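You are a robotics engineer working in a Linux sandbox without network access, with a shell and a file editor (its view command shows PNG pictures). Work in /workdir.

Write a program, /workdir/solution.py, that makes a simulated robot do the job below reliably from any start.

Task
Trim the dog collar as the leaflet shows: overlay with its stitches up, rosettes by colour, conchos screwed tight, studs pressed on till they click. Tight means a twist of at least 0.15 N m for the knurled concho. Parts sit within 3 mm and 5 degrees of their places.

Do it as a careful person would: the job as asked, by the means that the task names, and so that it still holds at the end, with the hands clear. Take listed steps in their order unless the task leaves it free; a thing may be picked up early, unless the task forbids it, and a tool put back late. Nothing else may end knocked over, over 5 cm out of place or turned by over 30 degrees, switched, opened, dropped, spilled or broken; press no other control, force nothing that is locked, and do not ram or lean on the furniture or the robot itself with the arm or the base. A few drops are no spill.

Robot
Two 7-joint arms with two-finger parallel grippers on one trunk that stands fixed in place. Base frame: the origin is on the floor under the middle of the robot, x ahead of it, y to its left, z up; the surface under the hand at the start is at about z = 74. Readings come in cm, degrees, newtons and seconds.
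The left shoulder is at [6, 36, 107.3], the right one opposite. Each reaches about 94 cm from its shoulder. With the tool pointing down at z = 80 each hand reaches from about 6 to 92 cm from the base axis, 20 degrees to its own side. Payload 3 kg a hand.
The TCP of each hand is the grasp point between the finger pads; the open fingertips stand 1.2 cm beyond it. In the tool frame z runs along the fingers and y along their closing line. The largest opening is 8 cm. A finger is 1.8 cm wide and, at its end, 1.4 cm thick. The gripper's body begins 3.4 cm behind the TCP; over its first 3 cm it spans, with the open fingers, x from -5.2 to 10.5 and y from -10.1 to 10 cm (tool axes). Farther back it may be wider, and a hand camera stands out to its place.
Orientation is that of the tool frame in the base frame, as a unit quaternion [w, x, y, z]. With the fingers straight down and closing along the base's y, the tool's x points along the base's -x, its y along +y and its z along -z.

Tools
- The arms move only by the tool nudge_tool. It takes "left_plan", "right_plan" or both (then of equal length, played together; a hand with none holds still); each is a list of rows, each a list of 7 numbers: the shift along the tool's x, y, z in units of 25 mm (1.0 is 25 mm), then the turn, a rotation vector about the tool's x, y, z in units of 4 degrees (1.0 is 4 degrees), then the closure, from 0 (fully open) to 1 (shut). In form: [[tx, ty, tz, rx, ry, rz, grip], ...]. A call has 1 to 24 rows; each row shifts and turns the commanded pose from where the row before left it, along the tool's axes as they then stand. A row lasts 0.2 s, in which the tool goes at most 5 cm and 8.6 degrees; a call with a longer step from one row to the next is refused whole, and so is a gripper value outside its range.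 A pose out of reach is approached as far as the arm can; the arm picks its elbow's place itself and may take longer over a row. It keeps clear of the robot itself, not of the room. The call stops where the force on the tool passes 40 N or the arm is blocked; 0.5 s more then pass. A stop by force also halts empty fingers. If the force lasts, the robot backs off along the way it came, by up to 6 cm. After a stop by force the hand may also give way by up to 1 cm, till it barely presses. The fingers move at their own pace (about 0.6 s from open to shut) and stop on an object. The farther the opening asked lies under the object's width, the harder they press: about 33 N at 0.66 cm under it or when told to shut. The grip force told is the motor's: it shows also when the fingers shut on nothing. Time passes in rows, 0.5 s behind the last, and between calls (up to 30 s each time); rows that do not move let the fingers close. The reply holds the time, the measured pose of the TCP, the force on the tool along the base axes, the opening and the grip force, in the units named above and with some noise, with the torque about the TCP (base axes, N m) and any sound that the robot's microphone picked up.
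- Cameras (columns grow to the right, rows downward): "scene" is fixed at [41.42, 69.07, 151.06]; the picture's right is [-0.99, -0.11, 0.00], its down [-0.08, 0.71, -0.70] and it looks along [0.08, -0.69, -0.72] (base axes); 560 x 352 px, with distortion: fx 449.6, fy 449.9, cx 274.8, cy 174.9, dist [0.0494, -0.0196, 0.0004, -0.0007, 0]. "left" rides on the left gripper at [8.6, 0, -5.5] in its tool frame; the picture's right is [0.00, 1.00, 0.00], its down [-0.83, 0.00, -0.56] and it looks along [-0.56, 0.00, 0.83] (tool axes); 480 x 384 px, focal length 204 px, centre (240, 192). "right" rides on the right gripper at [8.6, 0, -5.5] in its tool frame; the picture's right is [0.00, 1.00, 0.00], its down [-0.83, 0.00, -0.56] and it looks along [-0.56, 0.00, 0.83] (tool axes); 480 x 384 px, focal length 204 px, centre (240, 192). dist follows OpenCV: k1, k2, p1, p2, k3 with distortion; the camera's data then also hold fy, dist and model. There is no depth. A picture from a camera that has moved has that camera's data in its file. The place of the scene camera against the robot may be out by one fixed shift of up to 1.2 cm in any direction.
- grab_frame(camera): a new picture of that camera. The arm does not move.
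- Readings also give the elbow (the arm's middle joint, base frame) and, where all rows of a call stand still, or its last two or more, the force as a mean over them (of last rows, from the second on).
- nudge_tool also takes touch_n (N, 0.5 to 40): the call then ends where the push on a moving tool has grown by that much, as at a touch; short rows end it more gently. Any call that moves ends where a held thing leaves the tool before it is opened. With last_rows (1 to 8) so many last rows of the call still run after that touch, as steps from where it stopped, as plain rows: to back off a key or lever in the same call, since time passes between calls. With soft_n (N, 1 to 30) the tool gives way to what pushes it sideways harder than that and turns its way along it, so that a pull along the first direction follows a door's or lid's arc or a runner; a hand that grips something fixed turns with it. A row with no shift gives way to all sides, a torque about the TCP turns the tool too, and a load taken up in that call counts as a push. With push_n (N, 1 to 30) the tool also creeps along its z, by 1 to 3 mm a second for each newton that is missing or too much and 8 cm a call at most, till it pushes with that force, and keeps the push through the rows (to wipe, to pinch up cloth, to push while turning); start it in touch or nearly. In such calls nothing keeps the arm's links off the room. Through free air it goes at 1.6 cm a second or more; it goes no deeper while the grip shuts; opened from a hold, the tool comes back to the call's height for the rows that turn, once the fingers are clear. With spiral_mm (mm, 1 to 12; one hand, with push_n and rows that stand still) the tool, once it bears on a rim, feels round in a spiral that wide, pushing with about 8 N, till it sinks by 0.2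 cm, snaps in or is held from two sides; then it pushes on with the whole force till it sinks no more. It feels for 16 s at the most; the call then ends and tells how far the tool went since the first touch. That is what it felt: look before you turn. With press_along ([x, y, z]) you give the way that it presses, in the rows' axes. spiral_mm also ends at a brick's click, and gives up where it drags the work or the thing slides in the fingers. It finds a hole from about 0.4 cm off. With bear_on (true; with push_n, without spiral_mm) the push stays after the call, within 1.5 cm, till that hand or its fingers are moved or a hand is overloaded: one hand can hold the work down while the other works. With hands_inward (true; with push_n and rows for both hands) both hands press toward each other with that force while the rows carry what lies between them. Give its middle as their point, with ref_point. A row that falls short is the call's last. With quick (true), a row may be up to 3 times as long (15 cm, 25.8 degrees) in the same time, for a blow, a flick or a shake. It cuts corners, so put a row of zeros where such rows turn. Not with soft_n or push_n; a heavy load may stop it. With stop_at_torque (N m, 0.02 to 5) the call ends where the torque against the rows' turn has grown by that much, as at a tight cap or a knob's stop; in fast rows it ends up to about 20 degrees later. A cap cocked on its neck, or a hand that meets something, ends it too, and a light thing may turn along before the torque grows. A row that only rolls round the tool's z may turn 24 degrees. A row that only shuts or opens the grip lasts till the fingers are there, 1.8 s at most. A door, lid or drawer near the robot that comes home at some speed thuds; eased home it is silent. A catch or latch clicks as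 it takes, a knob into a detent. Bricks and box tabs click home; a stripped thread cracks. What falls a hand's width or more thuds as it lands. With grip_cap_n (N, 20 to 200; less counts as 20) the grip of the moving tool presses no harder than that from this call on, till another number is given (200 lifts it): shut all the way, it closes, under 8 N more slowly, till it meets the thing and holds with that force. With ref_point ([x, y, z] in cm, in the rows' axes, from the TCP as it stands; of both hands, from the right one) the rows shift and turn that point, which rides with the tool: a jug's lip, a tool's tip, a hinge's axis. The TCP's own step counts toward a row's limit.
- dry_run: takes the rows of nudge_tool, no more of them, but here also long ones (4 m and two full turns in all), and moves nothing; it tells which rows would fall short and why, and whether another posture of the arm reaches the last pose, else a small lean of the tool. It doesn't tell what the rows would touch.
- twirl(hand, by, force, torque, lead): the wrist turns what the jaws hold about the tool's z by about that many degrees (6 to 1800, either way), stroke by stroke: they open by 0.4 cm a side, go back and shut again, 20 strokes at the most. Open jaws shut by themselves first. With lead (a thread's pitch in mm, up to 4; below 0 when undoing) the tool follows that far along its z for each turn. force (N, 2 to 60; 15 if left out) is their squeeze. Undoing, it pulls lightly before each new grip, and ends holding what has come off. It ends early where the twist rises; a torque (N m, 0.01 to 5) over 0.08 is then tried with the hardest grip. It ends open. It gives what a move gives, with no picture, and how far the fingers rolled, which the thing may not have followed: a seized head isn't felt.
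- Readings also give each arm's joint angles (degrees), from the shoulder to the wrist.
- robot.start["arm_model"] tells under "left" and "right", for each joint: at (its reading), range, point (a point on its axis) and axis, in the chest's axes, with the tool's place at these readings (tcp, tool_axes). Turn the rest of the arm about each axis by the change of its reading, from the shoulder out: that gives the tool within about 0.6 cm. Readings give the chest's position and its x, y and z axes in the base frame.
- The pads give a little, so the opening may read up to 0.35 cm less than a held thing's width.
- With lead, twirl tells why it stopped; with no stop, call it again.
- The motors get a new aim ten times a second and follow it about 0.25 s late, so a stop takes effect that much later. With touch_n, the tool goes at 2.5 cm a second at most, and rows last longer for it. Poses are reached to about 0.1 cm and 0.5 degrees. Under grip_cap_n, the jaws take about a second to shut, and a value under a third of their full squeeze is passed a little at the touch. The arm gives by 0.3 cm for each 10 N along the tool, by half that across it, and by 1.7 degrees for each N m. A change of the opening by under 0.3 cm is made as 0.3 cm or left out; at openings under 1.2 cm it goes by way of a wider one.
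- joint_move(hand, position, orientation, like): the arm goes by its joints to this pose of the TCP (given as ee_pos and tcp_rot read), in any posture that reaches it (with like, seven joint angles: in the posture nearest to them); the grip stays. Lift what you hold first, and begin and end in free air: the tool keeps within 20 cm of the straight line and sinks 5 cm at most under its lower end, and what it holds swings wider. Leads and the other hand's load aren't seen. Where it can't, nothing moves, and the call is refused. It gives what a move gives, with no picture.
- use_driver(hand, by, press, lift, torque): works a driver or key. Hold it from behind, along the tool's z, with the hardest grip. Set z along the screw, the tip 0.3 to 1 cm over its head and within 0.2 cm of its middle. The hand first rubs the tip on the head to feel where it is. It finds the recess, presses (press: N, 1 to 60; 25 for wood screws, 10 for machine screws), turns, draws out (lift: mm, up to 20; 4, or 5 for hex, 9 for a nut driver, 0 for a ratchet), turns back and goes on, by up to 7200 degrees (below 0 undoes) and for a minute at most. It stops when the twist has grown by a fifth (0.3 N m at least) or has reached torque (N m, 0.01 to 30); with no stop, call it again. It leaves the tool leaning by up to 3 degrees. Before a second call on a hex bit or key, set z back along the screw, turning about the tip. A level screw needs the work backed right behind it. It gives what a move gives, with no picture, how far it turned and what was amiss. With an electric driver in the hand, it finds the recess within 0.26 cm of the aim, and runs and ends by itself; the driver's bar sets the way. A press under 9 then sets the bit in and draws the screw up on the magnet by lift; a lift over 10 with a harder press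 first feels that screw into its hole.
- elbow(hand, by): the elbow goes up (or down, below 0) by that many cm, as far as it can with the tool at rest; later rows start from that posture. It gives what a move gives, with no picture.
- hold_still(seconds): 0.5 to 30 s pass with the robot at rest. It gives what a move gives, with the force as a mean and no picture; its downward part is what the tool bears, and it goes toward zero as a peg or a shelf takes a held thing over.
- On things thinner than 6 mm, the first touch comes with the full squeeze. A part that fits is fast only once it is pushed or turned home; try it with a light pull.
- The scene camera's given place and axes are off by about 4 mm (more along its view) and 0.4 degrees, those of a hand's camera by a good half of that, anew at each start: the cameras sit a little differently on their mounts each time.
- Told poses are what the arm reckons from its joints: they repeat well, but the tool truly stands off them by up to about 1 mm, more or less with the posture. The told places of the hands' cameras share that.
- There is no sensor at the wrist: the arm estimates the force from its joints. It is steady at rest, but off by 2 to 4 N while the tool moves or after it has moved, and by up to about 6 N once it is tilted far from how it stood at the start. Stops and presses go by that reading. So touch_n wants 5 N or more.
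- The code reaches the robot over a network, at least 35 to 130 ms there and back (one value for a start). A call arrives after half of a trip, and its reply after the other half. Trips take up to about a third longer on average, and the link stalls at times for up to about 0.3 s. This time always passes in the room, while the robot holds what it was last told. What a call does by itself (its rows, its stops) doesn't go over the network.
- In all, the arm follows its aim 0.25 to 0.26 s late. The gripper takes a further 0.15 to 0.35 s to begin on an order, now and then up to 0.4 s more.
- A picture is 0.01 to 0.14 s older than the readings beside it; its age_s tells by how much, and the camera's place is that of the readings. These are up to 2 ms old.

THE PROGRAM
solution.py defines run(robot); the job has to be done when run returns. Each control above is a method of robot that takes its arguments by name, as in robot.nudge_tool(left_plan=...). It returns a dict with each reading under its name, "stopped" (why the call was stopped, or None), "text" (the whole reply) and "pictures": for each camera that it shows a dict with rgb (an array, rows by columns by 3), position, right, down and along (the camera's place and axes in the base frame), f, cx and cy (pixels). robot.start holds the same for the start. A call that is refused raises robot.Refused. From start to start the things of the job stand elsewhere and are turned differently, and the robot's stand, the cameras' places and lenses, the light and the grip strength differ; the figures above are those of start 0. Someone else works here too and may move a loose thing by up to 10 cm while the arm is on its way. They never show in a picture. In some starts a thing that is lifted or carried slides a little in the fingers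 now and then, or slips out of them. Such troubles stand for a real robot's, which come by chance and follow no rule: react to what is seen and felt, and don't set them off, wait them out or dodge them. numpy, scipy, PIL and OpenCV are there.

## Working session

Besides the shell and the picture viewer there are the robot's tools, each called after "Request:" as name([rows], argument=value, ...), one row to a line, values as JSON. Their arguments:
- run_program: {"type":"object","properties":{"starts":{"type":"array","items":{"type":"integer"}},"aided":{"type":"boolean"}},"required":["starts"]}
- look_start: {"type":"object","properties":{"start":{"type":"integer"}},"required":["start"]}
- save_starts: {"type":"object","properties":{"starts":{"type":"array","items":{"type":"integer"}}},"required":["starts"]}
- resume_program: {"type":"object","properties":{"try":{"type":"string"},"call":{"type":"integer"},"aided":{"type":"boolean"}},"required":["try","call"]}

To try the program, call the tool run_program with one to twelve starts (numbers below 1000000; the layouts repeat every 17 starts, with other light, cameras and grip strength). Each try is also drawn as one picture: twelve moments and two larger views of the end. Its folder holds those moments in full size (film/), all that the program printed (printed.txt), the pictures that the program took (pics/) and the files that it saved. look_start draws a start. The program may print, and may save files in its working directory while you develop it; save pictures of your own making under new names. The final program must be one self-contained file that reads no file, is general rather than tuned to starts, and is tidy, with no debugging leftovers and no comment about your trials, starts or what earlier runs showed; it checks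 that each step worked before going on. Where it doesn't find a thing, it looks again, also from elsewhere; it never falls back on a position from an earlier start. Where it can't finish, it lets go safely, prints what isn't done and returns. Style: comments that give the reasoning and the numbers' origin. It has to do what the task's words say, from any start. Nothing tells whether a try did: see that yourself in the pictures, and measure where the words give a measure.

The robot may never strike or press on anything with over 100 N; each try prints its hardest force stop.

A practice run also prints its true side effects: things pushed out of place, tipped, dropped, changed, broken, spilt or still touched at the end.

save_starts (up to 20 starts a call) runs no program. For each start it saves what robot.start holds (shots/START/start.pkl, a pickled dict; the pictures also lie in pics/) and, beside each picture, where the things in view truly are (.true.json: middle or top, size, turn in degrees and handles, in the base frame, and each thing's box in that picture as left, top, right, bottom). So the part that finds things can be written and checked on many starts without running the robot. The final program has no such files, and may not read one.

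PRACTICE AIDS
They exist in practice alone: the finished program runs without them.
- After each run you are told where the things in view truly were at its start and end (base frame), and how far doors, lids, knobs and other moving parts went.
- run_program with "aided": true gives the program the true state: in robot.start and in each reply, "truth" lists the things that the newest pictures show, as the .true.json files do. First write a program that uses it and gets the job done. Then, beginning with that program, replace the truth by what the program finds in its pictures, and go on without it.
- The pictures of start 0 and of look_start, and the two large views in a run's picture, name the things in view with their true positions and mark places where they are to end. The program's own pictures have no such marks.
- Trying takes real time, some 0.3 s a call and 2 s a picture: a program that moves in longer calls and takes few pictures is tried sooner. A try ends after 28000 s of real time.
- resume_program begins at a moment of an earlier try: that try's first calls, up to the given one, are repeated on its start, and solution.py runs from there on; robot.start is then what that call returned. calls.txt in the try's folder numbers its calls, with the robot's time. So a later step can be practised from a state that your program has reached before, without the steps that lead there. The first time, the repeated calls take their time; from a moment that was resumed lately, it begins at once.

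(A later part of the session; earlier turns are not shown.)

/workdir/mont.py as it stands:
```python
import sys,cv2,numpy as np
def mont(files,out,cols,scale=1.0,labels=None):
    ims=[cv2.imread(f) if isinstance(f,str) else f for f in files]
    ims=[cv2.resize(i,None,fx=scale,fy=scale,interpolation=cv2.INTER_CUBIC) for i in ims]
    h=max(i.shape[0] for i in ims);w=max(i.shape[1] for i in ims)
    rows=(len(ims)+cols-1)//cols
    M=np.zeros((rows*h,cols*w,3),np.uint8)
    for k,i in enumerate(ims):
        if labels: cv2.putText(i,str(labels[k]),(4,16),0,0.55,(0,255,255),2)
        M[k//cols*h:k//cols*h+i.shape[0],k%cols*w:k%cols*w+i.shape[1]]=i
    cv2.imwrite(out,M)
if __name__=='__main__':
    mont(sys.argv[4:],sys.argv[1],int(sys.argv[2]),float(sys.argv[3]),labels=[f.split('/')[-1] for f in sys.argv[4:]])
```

View /workdir/view/a.png

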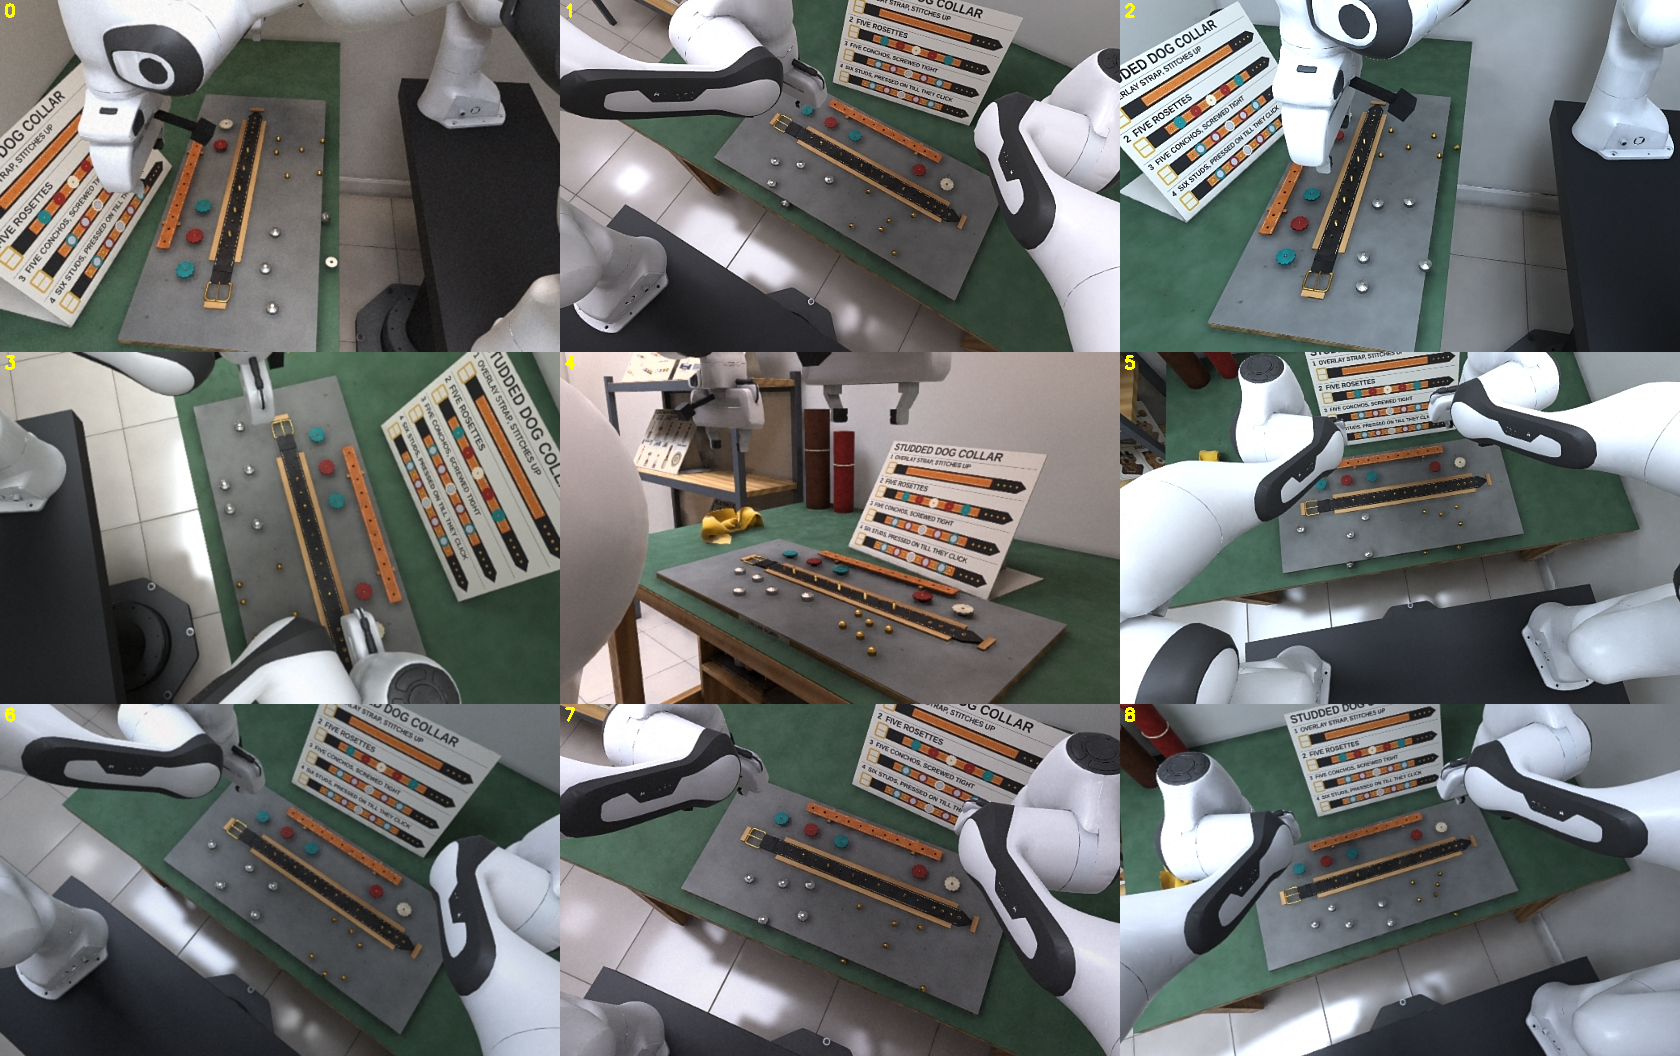

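View /workdir/view/b.png

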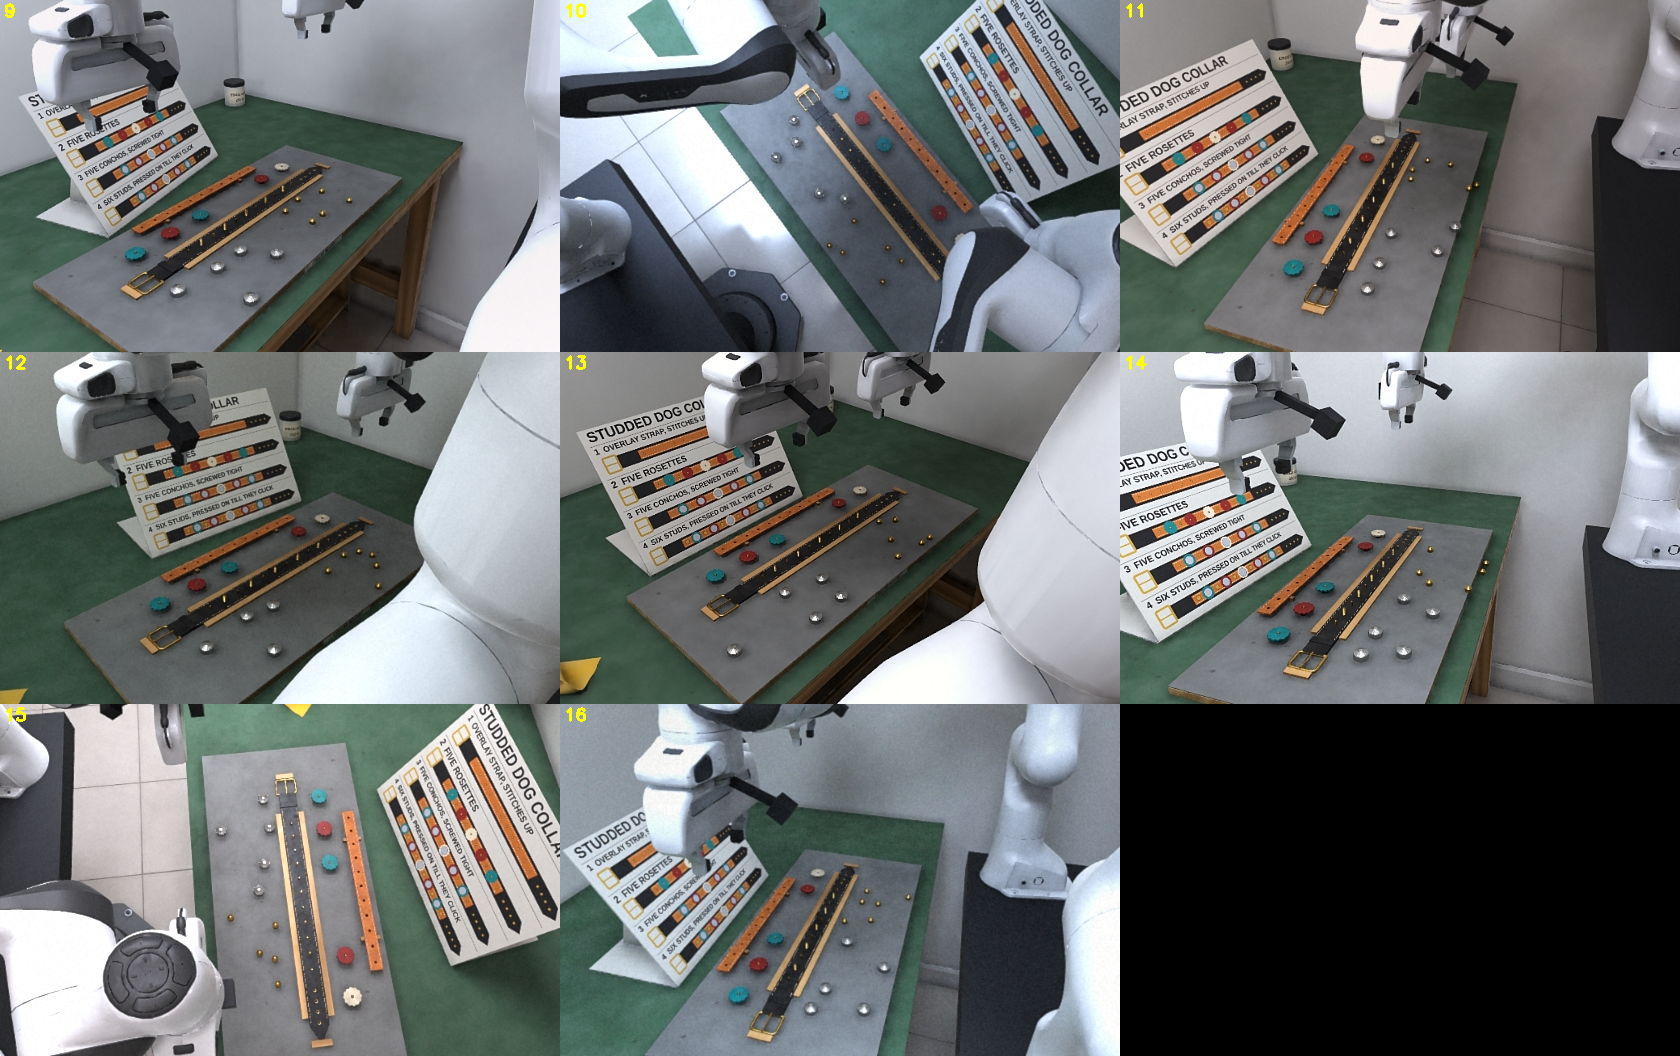

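View /workdir/view/c.png

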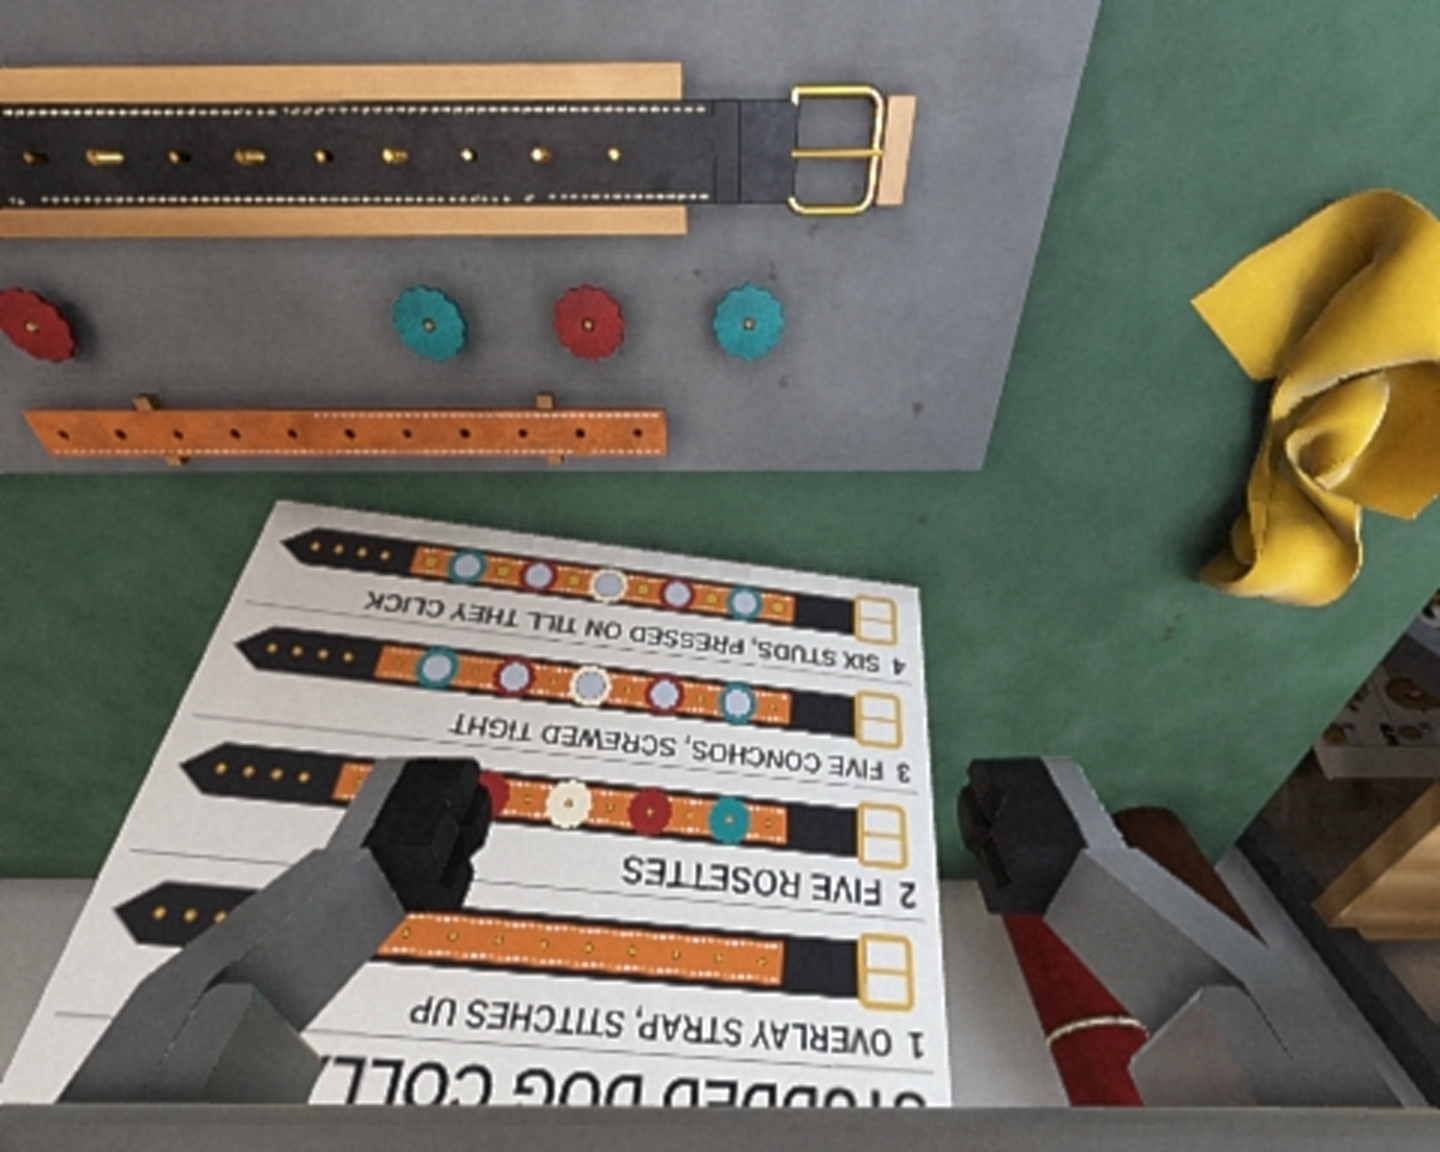

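```bash
cd /workdir; cat > base0.py <<'E'
import numpy as np, cv2, json, os, time, pickle
from scipy.spatial.transform import Rotation as Rot
def quat2R(q): return Rot.from_quat([q[1],q[2],q[3],q[0]]).as_matrix()
R0=np.diag([-1.,1,-1])
def down(yaw): return Rot.from_euler('z',yaw,degrees=True).as_matrix()@R0
class B:
    def __init__(s,robot):
        s.r=robot; s.last=robot.start; s.grip={'left':0.,'right':0.}
    def pose(s,h): return np.array(s.last[h+'_ee_pos']),quat2R(s.last[h+'_tcp_rot'])
    def rows(s,h,p,R,step=4.,rs=8.,grip=None,frm=None):
        p0,Ra=frm or s.pose(h)
        g=s.grip[h] if grip is None else grip
        rv=Rot.from_matrix(Ra.T@R).as_rotvec()
        n=int(max(1,np.ceil(np.linalg.norm(p-p0)/step),np.ceil(np.degrees(np.linalg.norm(rv))/rs)))
        out=[]
        for k in range(n):
            Rk=Ra@Rot.from_rotvec(rv*k/n).as_matrix()
            out.append([*(Rk.T@(p-p0)/n/2.5),*(np.degrees(rv)/n/4),g])
        return [[float(x) for x in r] for r in out]
    def go(s,h,p,R=None,step=4.,rs=8.,grip=None,still=0,show=True,**kw):
        p=np.array(p,float)
        if R is None: R=s.pose(h)[1]
        if grip is not None: s.grip[h]=grip
        rows=s.rows(h,p,R,step,rs)+[[0,0,0,0,0,0,s.grip[h]]]*still
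        while rows:
            t=time.time()
            s.last=s.r.nudge_tool(**{h+'_plan':rows[:24]},**kw); rows=rows[24:]
            if s.last['stopped']: break
        q,Rq=s.pose(h)
        if show: print(h,'go',p.round(2),'err',(q-p).round(2),np.degrees(Rot.from_matrix(Rq@R.T).as_rotvec()).round(2),'F',s.last[h+'_force'],'w',s.last[h+'_grip_width'],s.last[h+'_grasp_force'],'stop',s.last['stopped'],'pics',list(s.last.get('pictures',{})),'t',s.last['t'],'real %.1f'%(time.time()-t))
        return s.last
    def pic(s,h):
        t=time.time()
        s.last=s.r.grab_frame(camera=h); print('pic',h,'real %.1f'%(time.time()-t)); return s.last['pictures'][h]
E
cat base0.py > solution.py; cat >> solution.py <<'E'
def run(robot):
    b=B(robot)
    print(os.getcwd(), os.listdir('.'), [m for m in dir(robot) if not m.startswith('_')])
    T=robot.start['truth']; print(json.dumps(T)[:6000])
    b.go('right',[55,-35,105],down(0))
    print(b.last['text']); print(b.last.keys())
    b.go('left',[57,5,100],down(0)); b.pic('left')
    print(b.last['text']); print(b.last.keys())
    print(json.dumps(b.last['truth']))
    b.go('left',[57,15,90],down(-90)); b.pic('left')
    b.go('left',[57,14.3,80.5],down(-90)); b.pic('left')
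    b.go('left',[57,4,80.5],down(-90)); b.pic('left')
    b.go('left',[64,7.5,80.5],down(-90)); b.pic('left')
    b.go('left',[64,7.5,86],down(-90))
    b.go('left',[47.8,12.7,79],down(-90)); b.pic('left')
    b.go('left',[37.4,7.2,79.5],down(-90)); b.pic('left')
    b.go('left',[36.1,18.4,79.5],down(-90)); b.pic('left')
    b.go('left',[46.7,-3.8,79],down(-90)); b.pic('left')
    b.go('left',[46.7,-3.8,79],down(-90),grip=1,still=4); b.pic('left')
    b.go('left',[56,1.5,88],down(0),grip=0); b.pic('left')
    b.go('left',[62,1.5,81],down(0),grip=0); b.pic('left')
    b.go('left',[50,5,100],down(0),grip=0); b.pic('left')
    b.pic('scene')
E
```

```text
(no output)
```

Request:
run_program(starts=[0], aided=true)

```text
start 0: the program crashed; ended at 3 s after 3 calls; force stops 0; side effects: none; picture: runs/002_start0/film.png
truly, at the start (base frame, cm): overlay strap middle [69.7, 1.5, 76.3], turned -90.0 degrees; teal leather rosette middle [64.0, 23.5, 76.4], turned -90.0 degrees; red leather rosette middle [64.0, -12.5, 76.4], turned -90.0 degrees; cream leather rosette middle [64.0, -20.5, 76.4], turned -90.0 degrees; red leather rosette middle [64.0, 15.5, 76.4], turned -90.0 degrees; teal leather rosette middle [64.0, 7.5, 76.4], turned -90.0 degrees; knurled concho middle [46.6, 29.5, 76.1], turned 13.0 degrees; knurled concho middle [48.8, 21.5, 76.1], turned -82.0 degrees; knurled concho middle [47.8, 12.7, 76.1], turned 148.0 degrees; knurled concho middle [36.1, 18.4, 74.7], turned 6.0 degrees; knurled concho middle [37.4, 7.2, 75.2], turned -47.0 degrees; brass stud middle [46.7, -3.8, 76.0], turned -57.0 degrees; brass stud middle [50.0, -11.5, 76.0], turned 90.0 degrees; brass stud middle [50.0, -16.5, 76.0], turned 90.0 degrees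; brass stud middle [39.3, -5.4, 76.0], turned 14.0 degrees; brass stud middle [43.9, -13.1, 76.0], turned 75.0 degrees
truly, at the end (base frame, cm): overlay strap middle [69.7, 1.5, 76.3], turned -90.0 degrees; teal leather rosette middle [64.0, 23.5, 76.4], turned -90.0 degrees; red leather rosette middle [64.0, -12.5, 76.4], turned -90.0 degrees; cream leather rosette middle [64.0, -20.5, 76.4], turned -90.0 degrees; red leather rosette middle [64.0, 15.5, 76.4], turned -90.0 degrees; teal leather rosette middle [64.0, 7.5, 76.4], turned -90.0 degrees; knurled concho middle [46.6, 29.5, 76.1], turned 13.0 degrees; knurled concho middle [48.8, 21.5, 76.1], turned -82.0 degrees; knurled concho middle [47.8, 12.7, 76.1], turned 148.0 degrees; knurled concho middle [36.1, 18.4, 74.7], turned 6.0 degrees; knurled concho middle [37.4, 7.2, 75.2], turned -47.0 degrees; brass stud middle [46.7, -3.8, 76.0], turned -57.0 degrees; brass stud middle [50.0, -11.5, 76.0], turned 90.0 degrees; brass stud middle [50.0, -16.5, 76.0], turned 90.0 degrees; brass stud middle [39.3, -5.4, 76.0], turned 14.0 degrees; brass stud middle [43.9, -13.1, 76.0], turned 75.0 degrees
: [3.6, 3.6, 0.4], "yaw": -90.0, "tilt": 0, "foot_top_z": [76.2, 76.6]}, {"name": "red leather rosette", "centre": [64.0, 15.5, 76.4], "size": [3.6, 3.6, 0.4], "yaw": -90.0, "tilt": 0, "foot_top_z": [76.2, 76.6]}, {"name": "teal leather rosette", "centre": [64.0, 7.5, 76.4], "size": [3.6, 3.6, 0.4], "yaw": -90.0, "tilt": 0, "foot_top_z": [76.2, 76.6]}, {"name": "knurled concho", "centre": [46.6, 29.5, 76.1], "size": [2.4, 2.4, 1.3], "yaw": 13.0, "tilt": 0, "foot_top_z": [75.4, 76.7]}, {"name": "knurled concho", "centre": [48.8, 21.5, 76.1], "size": [2.4, 2.4, 1.3], "yaw": -82.0, "tilt": 0, "foot_top_z": [75.4, 76.7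]}, {"name": "knurled concho", "centre": [47.8, 12.7, 76.1], "size": [2.4, 2.4, 1.3], "yaw": 148.0, "tilt": 0, "foot_top_z": [75.4, 76.7]}, {"name": "knurled concho", "centre": [36.1, 18.4, 74.7], "size": [2.4, 2.4, 1.3], "yaw": 6.0, "tilt": 180, "foot_top_z": [74.0, 75.3]}, {"name": "knurled concho", "centre": [37.4, 7.2, 75.2], "size": [2.4, 2.4, 1.3], "yaw": -47.0, "tilt": 45, "foot_top_z": [73.6, 76.9]}, {"name": "brass stud", "centre": [46.7, -3.8, 76.0], "size": [1.3, 1.3, 1.2], "yaw": -57.0, "tilt": 0, "foot_top_z": [75.4, 76.6]}, {"name": "brass stud", "centre": [50.0, -11.5, 76.0], "size": [1.3, 1.3, 1.2], "yaw": 90.0, "tilt": 0, "foot_top_z": [75.4, 76.6]}, {"name": "brass stud", "centre": [50.0, -16.5, 76.0], "size": [1.3, 1.3, 1.2], "yaw": 90.0, "tilt": 0, "foot_top_z": [75.4, 76.6]}, {"name": "brass stud", "centre": [39.3, -5.4, 76.0], "size": [1.3, 1.3, 1.2], "yaw": 14.0, "tilt": 0, "foot_top_z": [75.4, 76.6]}, {"name": "brass stud", "centre": [43.9, -13.1, 76.0], "size": [1.3, 1.3, 1.2], "yaw": 75.0, "tilt": 0, "foot_top_z": [75.4, 76.6]}]
Traceback (most recent call last):
  File "solution.py", line 44, in run
    b.go('left',[57,15,90],down(-90)); b.pic('left')
    ~~~~^^^^^^^^^^^^^^^^^^^^^^^^^^^^^
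  File "solution.py", line 24, in go
    rows=s.rows(h,p,R,step,rs)+[[0,0,0,0,0,0,s.grip[h]]]*still
         ~~~~~~^^^^^^^^^^^^^^^
  File "solution.py", line 11, in rows
    p0,Ra=frm or s.pose(h)
                 ~~~~~~^^^
  File "solution.py", line 9, in pose
    def pose(s,h): return np.array(s.last[h+'_ee_pos']),quat2R(s.last[h+'_tcp_rot'])
                                   ~~~~~~^^^^^^^^^^^^^
KeyError: 'left_ee_pos'
```

```bash
cd /workdir; ls -R runs/002_start0; cut -c1-700 runs/002_start0/printed.txt; cat runs/002_start0/calls.txt
```

```text
runs/002_start0:
calls.txt
film
film.png
pics
printed.txt
solution.py

runs/002_start0/film:
00_0s.png
01_0s.png
02_0s.png
03_0s.png
04_0s.png
05_0s.png
06_3s.png
07_3s.png
08_3s.png
09_3s.png
10_3s.png
11_3s.png

runs/002_start0/pics:
000_left.json
000_left.png
000_right.json
000_right.png
000_scene.json
000_scene.png
003_left.json
003_left.png
/workdir/runs/002_start0 ['.link', 'solution.py', 'printed.txt', 'pics'] ['Refused', 'start']
[{"name": "overlay strap", "centre": [69.7, 1.5, 76.3], "size": [35.0, 2.6, 0.3], "yaw": -90.0, "tilt": 0, "foot_top_z": [76.2, 76.5]}, {"name": "teal leather rosette", "centre": [64.0, 23.5, 76.4], "size": [3.6, 3.6, 0.4], "yaw": -90.0, "tilt": 0, "foot_top_z": [76.2, 76.6]}, {"name": "red leather rosette", "centre": [64.0, -12.5, 76.4], "size": [3.6, 3.6, 0.4], "yaw": -90.0, "tilt": 0, "foot_top_z": [76.2, 76.6]}, {"name": "cream leather rosette", "centre": [64.0, -20.5, 76.4], "size": [3.6, 3.6, 0.4], "yaw": -90.0, "tilt": 0, "foot_top_z": [76.2, 76.6]}, {"name": "red leather rosette", "centre": [64.0, 15.5, 76.4], "size": [3.6, 3.6, 0.4], "yaw": -90.0, "tilt": 0, "foot_top_z": [76.2, 76.
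right go [ 55. -35. 105.] err [ 0.02 -0.01  0.06] [ 0.11 -0.11  0.11] F [-0.5, 0.5, 0.8] w 8.0 0.1 stop None pics [] t 1.0 real 1.1
t: 1.0
left_ee_pos: [65.78, 22.25, 103.57]
left_tcp_rot: [0.0, 0.0, 1.0, 0.0]
left_force: [0.2, 0.3, 0.4]
left_ft_torque: [0.0, -0.05, 0.0]
left_grip_width: 8.0
left_grasp_force: 0.1
left_joint angles: [8.6, 13.0, 4.7, 106.9, -1.2, 60.2, 13.8]
left_elbow: [20.8, 33.11, 136.19]
right_ee_pos: [55.02, -35.01, 105.06]
right_tcp_rot: [0.001, -0.001, 1.0, 0.001]
right_force: [-0.5, 0.5, 0.8]
right_ft_torque: [-0.09, 0.12, -0.15]
right_grip_width: 8.0
right_grasp_force: 0.1
right_joint angles: [2.1, -8.5, -1.0, 131.5, 0.0, 56.9, 1.1]
right_elbow: [9.5, -36.01, 139.81]
right joints allow a turn about the tool's z of: [120.0, -210.0]
chest position: [0.03, 0.02, 107.28]
chest axes: [[1.0, 0.0, -0.0002], [0.0, 1.0, -0.0001], [0.0002, 0.0001, 1.0]]
dict_keys(['stopped', 'text', 't', 'left_ee_pos', 'left_tcp_rot', 'left_force', 'left_ft_torque', 'left_grip_width', 'left_grasp_force', 'left_joint angles', 'left_elbow', 'right_ee_pos', 'right_tcp_rot', 'right_force', 'right_ft_torque', 'right_grip_width', 'right_grasp_force', 'right_joint angles', 'right_elbow', "right joints allow a turn about the tool's z of", 'chest position', 'chest axes', 'truth', 'pictures'])
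left go [ 57.   5. 100.] err [-0.1  -0.08  0.05] [0.23 0.   0.  ] F [0.8, 0.6, 0.0] w 8.0 0.0 stop None pics [] t 2.6 real 1.2
pic left real 1.2
taken
dict_keys(['stopped', 'text', 'taken', 'truth', 'pictures'])
[{"name": "overlay strap", "centre": [69.7, 1.5, 76.3], "size": [35.0, 2.6, 0.3], "yaw": -90.0, "tilt": 0, "foot_top_z": [76.2, 76.5]}, {"name": "teal leather rosette", "centre": [64.0, 23.5, 76.4], "size": [3.6, 3.6, 0.4], "yaw": -90.0, "tilt": 0, "foot_top_z": [76.2, 76.6]}, {"name": "red leather rosette", "centre": [64.0, -12.5, 76.4], "size": [3.6, 3.6, 0.4], "yaw": -90.0, "tilt": 0, "foot_top_z": [76.2, 76.6]}, {"name": "cream leather rosette", "centre": [64.0, -20.5, 76.4], "size": [3.6, 3.6, 0.4], "yaw": -90.0, "tilt": 0, "foot_top_z": [76.2, 76.6]}, {"name": "red leather rosette", "centre": [64.0, 15.5, 76.4], "size": [3.6, 3.6, 0.4], "yaw": -90.0, "tilt": 0, "foot_top_z": [76.2, 76.
Traceback (most recent call last):
  File "solution.py", line 44, in run
    b.go('left',[57,15,90],down(-90)); b.pic('left')
    ~~~~^^^^^^^^^^^^^^^^^^^^^^^^^^^^^
  File "solution.py", line 24, in go
    rows=s.rows(h,p,R,step,rs)+[[0,0,0,0,0,0,s.grip[h]]]*still
         ~~~~~~^^^^^^^^^^^^^^^
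  File "solution.py", line 11, in rows
    p0,Ra=frm or s.pose(h)
                 ~~~~~~^^^
  File "solution.py", line 9, in pose
    def pose(s,h): return np.array(s.last[h+'_ee_pos']),quat2R(s.last[h+'_tcp_rot'])
                                   ~~~~~~^^^^^^^^^^^^^
KeyError: 'left_ee_pos'
1 1.0 s nudge_tool
2 2.6 s nudge_tool
3 2.7 s grab_frame
```

```bash
cd /workdir; sed -i "s/s.last=s.r.grab_frame(camera=h); print('pic',h,'real %.1f'%(time.time()-t)); return s.last\['pictures'\]\[h\]/s.lp=s.r.grab_frame(camera=h); return s.lp['pictures'][h]/" base0.py
cat base0.py > solution.py; cat >> solution.py <<'E'
def run(robot):
    b=B(robot)
    b.go('right',[55,-35,105],down(0))
    b.go('left',[57,5,100],down(0)); b.pic('left')
    b.go('left',[57,15,90],down(-90)); b.pic('left')
    b.go('left',[57,14.3,80.5],down(-90)); b.pic('left')
    b.go('left',[57,4,80.5],down(-90)); b.pic('left')
    b.go('left',[64,7.5,80.5],down(-90)); b.pic('left')
    b.go('left',[64,7.5,86],down(-90))
    b.go('left',[47.8,12.7,79],down(-90)); b.pic('left')
    b.go('left',[37.4,7.2,79.5],down(-90)); b.pic('left')
    b.go('left',[36.1,18.4,79.5],down(-90)); b.pic('left')
    b.go('left',[46.7,-3.8,79],down(-90)); b.pic('left')
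    print([ (t['name'],t['centre']) for t in b.lp['truth']])
    b.go('left',[46.7,-3.8,79],down(-90),grip=1,still=4); b.pic('left')
    b.go('left',[56,1.5,88],down(0),grip=0); b.pic('left')
    b.go('left',[62,1.5,81],down(0),grip=0); b.pic('left')
    b.go('left',[45,-5,90],down(0),grip=0); b.pic('left')
    print([ (t['name'],t['centre']) for t in b.lp['truth']])
    b.pic('scene')
E
```

```text
(no output)
```

Request:
run_program(starts=[0], aided=true)

```text
start 0: the program ran to its end; ended at 26 s after 29 calls; force stops 0; side effects: none; picture: runs/003_start0/film.png
truly, at the start (base frame, cm): overlay strap middle [69.7, 1.5, 76.3], turned -90.0 degrees; teal leather rosette middle [64.0, 23.5, 76.4], turned -90.0 degrees; red leather rosette middle [64.0, -12.5, 76.4], turned -90.0 degrees; cream leather rosette middle [64.0, -20.5, 76.4], turned -90.0 degrees; red leather rosette middle [64.0, 15.5, 76.4], turned -90.0 degrees; teal leather rosette middle [64.0, 7.5, 76.4], turned -90.0 degrees; knurled concho middle [46.6, 29.5, 76.1], turned 13.0 degrees; knurled concho middle [48.8, 21.5, 76.1], turned -82.0 degrees; knurled concho middle [47.8, 12.7, 76.1], turned 148.0 degrees; knurled concho middle [36.1, 18.4, 74.7], turned 6.0 degrees; knurled concho middle [37.4, 7.2, 75.2], turned -47.0 degrees; brass stud middle [46.7, -3.8, 76.0], turned -57.0 degrees; brass stud middle [50.0, -11.5, 76.0], turned 90.0 degrees; brass stud middle [50.0, -16.5, 76.0], turned 90.0 degrees; brass stud middle [39.3, -5.4, 76.0], turned 14.0 degrees; brass stud middle [43.9, -13.1, 76.0], turned 75.0 degrees
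truly, at the end (base frame, cm): overlay strap middle [69.7, 1.5, 76.3], turned -90.0 degrees; teal leather rosette middle [64.0, 23.5, 76.4], turned -90.0 degrees; red leather rosette middle [64.0, -12.5, 76.4], turned -90.0 degrees; cream leather rosette middle [64.0, -20.5, 76.4], turned -90.0 degrees; red leather rosette middle [64.0, 15.5, 76.4], turned -90.0 degrees; teal leather rosette middle [64.0, 7.5, 76.4], turned -90.0 degrees; knurled concho middle [46.6, 29.5, 76.1], turned 13.0 degrees; knurled concho middle [48.8, 21.5, 76.1], turned -82.0 degrees; knurled concho middle [47.8, 12.7, 76.1], turned 148.0 degrees; knurled concho middle [36.1, 18.4, 74.7], turned 6.0 degrees; knurled concho middle [37.4, 7.2, 75.2], turned -47.0 degrees; brass stud middle [46.7, -3.8, 76.0], turned -57.0 degrees; brass stud middle [50.0, -11.5, 76.0], turned 90.0 degrees; brass stud middle [50.0, -16.5, 76.0], turned 90.0 degrees; brass stud middle [39.3, -5.4, 76.0], turned 14.0 degrees; brass stud middle [43.9, -13.1, 76.0], turned 75.0 degrees
 real 0.9
left go [64.   7.5 86. ] err [-0.05  0.04  0.03] [-0.16 -0.    0.16] F [0.4, 0.0, -1.6] w 8.0 0.0 stop None pics [] t 10.7 real 1.0
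left go [47.8 12.7 79. ] err [-0.03  0.02  0.  ] [ 0.16  0.   -0.32] F [1.5, -0.1, 0.4] w 8.0 0.1 stop None pics [] t 12.4 real 1.4
left go [37.4  7.2 79.5] err [0.03 0.03 0.06] [ 0.08 -0.08  0.4 ] F [0.3, 0.4, -1.9] w 8.0 0.1 stop None pics [] t 13.7 real 1.1
left go [36.1 18.4 79.5] err [ 0.   -0.03 -0.04] [-0.24 -0.08 -0.4 ] F [-1.0, -1.3, -1.1] w 8.0 0.0 stop None pics [] t 15.1 real 1.1
left go [46.7 -3.8 79. ] err [ 0.13  0.02 -0.09] [0.32 0.32 0.32] F [-0.5, -0.7, -0.9] w 8.0 0.1 stop None pics [] t 17.4 real 2.0
[('overlay strap', [69.7, 1.5, 76.3]), ('teal leather rosette', [64.0, 23.5, 76.4]), ('red leather rosette', [64.0, -12.5, 76.4]), ('cream leather rosette', [64.0, -20.5, 76.4]), ('red leather rosette', [64.0, 15.5, 76.4]), ('teal leather rosette', [64.0, 7.5, 76.4]), ('knurled concho', [46.6, 29.5, 76.1]), ('knurled concho', [48.8, 21.5, 76.1]), ('knurled concho', [47.8, 12.7, 76.1]), ('knurled concho', [36.1, 18.4, 74.7]), ('knurled concho', [37.4, 7.2, 75.2]), ('brass stud', [46.7, -3.8, 76.0]), ('brass stud', [50.0, -11.5, 76.0]), ('brass stud', [50.0, -16.5, 76.0]), ('brass stud', [39.3, -5.4, 76.0]), ('brass stud', [43.9, -13.1, 76.0])]
left go [46.7 -3.8 79. ] err [ 0.02 -0.06  0.01] [-0.24 -0.08 -0.16] F [0.1, -0.3, -1.8] w 0.0 25.6 stop None pics [] t 19.2 real 1.3
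left go [56.   1.5 88. ] err [-0.05  0.03  0.01] [0.23 0.   0.23] F [-0.7, -1.7, -0.9] w 8.0 0.0 stop None pics [] t 22.3 real 2.4
left go [62.   1.5 81. ] err [ 0.03  0.01 -0.06] [-0.23  0.11  0.  ] F [-0.3, -1.0, -0.6] w 8.0 0.0 stop None pics [] t 23.9 real 1.7
left go [45. -5. 90.] err [-0.1   0.02 -0.1 ] [ 0.23 -0.46 -0.34] F [-0.7, -0.8, -2.4] w 8.0 0.0 stop None pics [] t 25.8 real 1.6
[('overlay strap', [69.7, 1.5, 76.3]), ('teal leather rosette', [64.0, 23.5, 76.4]), ('red leather rosette', [64.0, -12.5, 76.4]), ('cream leather rosette', [64.0, -20.5, 76.4]), ('red leather rosette', [64.0, 15.5, 76.4]), ('teal leather rosette', [64.0, 7.5, 76.4]), ('knurled concho', [46.6, 29.5, 76.1]), ('knurled concho', [48.8, 21.5, 76.1]), ('knurled concho', [47.8, 12.7, 76.1]), ('knurled concho', [36.1, 18.4, 74.7]), ('knurled concho', [37.4, 7.2, 75.2]), ('brass stud', [46.7, -3.8, 76.0]), ('brass stud', [50.0, -11.5, 76.0]), ('brass stud', [50.0, -16.5, 76.0]), ('brass stud', [39.3, -5.4, 76.0]), ('brass stud', [43.9, -13.1, 76.0])]
```

```bash
cd /workdir; ls runs/003_start0/pics; python3 mont.py view/a.png 2 2 runs/003_start0/pics/{003,005,007,009}_left.png;  python3 mont.py view/b.png 2 2 runs/003_start0/pics/{011,014,016,018}_left.png; python3 mont.py view/c.png 2 2 runs/003_start0/pics/{020,022,026,028}_left.png
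```

```text
000_left.json
000_left.png
000_right.json
000_right.png
000_scene.json
000_scene.png
003_left.json
003_left.png
006_left.json
006_left.png
008_left.json
008_left.png
010_left.json
010_left.png
012_left.json
012_left.png
016_left.json
016_left.png
018_left.json
018_left.png
020_left.json
020_left.png
023_left.json
023_left.png
025_left.json
025_left.png
027_left.json
027_left.png
030_left.json
030_left.png
032_left.json
032_left.png
033_scene.json
033_scene.png[ WARN:0@0.012] global loadsave.cpp:275 findDecoder imread_('runs/003_start0/pics/005_left.png'): can't open/read file: check file path/integrity
[ WARN:0@0.012] global loadsave.cpp:275 findDecoder imread_('runs/003_start0/pics/007_left.png'): can't open/read file: check file path/integrity
[ WARN:0@0.012] global loadsave.cpp:275 findDecoder imread_('runs/003_start0/pics/009_left.png'): can't open/read file: check file path/integrity
Traceback (most recent call last):
  File "/workdir/mont.py", line 13, in <module>
    mont(sys.argv[4:],sys.argv[1],int(sys.argv[2]),float(sys.argv[3]),labels=[f.split('/')[-1] for f in sys.argv[4:]])
    ~~~~^^^^^^^^^^^^^^^^^^^^^^^^^^^^^^^^^^^^^^^^^^^^^^^^^^^^^^^^^^^^^^^^^^^^^^^^^^^^^^^^^^^^^^^^^^^^^^^^^^^^^^^^^^^^^^
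  File "/workdir/mont.py", line 4, in mont
    ims=[cv2.resize(i,None,fx=scale,fy=scale,interpolation=cv2.INTER_CUBIC) for i in ims]
         ~~~~~~~~~~^^^^^^^^^^^^^^^^^^^^^^^^^^^^^^^^^^^^^^^^^^^^^^^^^^^^^^^^
cv2.error: OpenCV(4.12.0) /io/opencv/modules/imgproc/src/resize.cpp:4208: error: (-215:Assertion failed) !ssize.empty() in function 'resize'

[ WARN:0@0.006] global loadsave.cpp:275 findDecoder imread_('runs/003_start0/pics/011_left.png'): can't open/read file: check file path/integrity
[ WARN:0@0.006] global loadsave.cpp:275 findDecoder imread_('runs/003_start0/pics/014_left.png'): can't open/read file: check file path/integrity
Traceback (most recent call last):
  File "/workdir/mont.py", line 13, in <module>
    mont(sys.argv[4:],sys.argv[1],int(sys.argv[2]),float(sys.argv[3]),labels=[f.split('/')[-1] for f in sys.argv[4:]])
    ~~~~^^^^^^^^^^^^^^^^^^^^^^^^^^^^^^^^^^^^^^^^^^^^^^^^^^^^^^^^^^^^^^^^^^^^^^^^^^^^^^^^^^^^^^^^^^^^^^^^^^^^^^^^^^^^^^
  File "/workdir/mont.py", line 4, in mont
    ims=[cv2.resize(i,None,fx=scale,fy=scale,interpolation=cv2.INTER_CUBIC) for i in ims]
         ~~~~~~~~~~^^^^^^^^^^^^^^^^^^^^^^^^^^^^^^^^^^^^^^^^^^^^^^^^^^^^^^^^
cv2.error: OpenCV(4.12.0) /io/opencv/modules/imgproc/src/resize.cpp:4208: error: (-215:Assertion failed) !ssize.empty() in function 'resize'

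[ WARN:0@0.011] global loadsave.cpp:275 findDecoder imread_('runs/003_start0/pics/022_left.png'): can't open/read file: check file path/integrity
[ WARN:0@0.011] global loadsave.cpp:275 findDecoder imread_('runs/003_start0/pics/026_left.png'): can't open/read file: check file path/integrity
[ WARN:0@0.011] global loadsave.cpp:275 findDecoder imread_('runs/003_start0/pics/028_left.png'): can't open/read file: check file path/integrity
Traceback (most recent call last):
  File "/workdir/mont.py", line 13, in <module>
    mont(sys.argv[4:],sys.argv[1],int(sys.argv[2]),float(sys.argv[3]),labels=[f.split('/')[-1] for f in sys.argv[4:]])
    ~~~~^^^^^^^^^^^^^^^^^^^^^^^^^^^^^^^^^^^^^^^^^^^^^^^^^^^^^^^^^^^^^^^^^^^^^^^^^^^^^^^^^^^^^^^^^^^^^^^^^^^^^^^^^^^^^^
  File "/workdir/mont.py", line 4, in mont
    ims=[cv2.resize(i,None,fx=scale,fy=scale,interpolation=cv2.INTER_CUBIC) for i in ims]
         ~~~~~~~~~~^^^^^^^^^^^^^^^^^^^^^^^^^^^^^^^^^^^^^^^^^^^^^^^^^^^^^^^^
cv2.error: OpenCV(4.12.0) /io/opencv/modules/imgproc/src/resize.cpp:4208: error: (-215:Assertion failed) !ssize.empty() in function 'resize'
```

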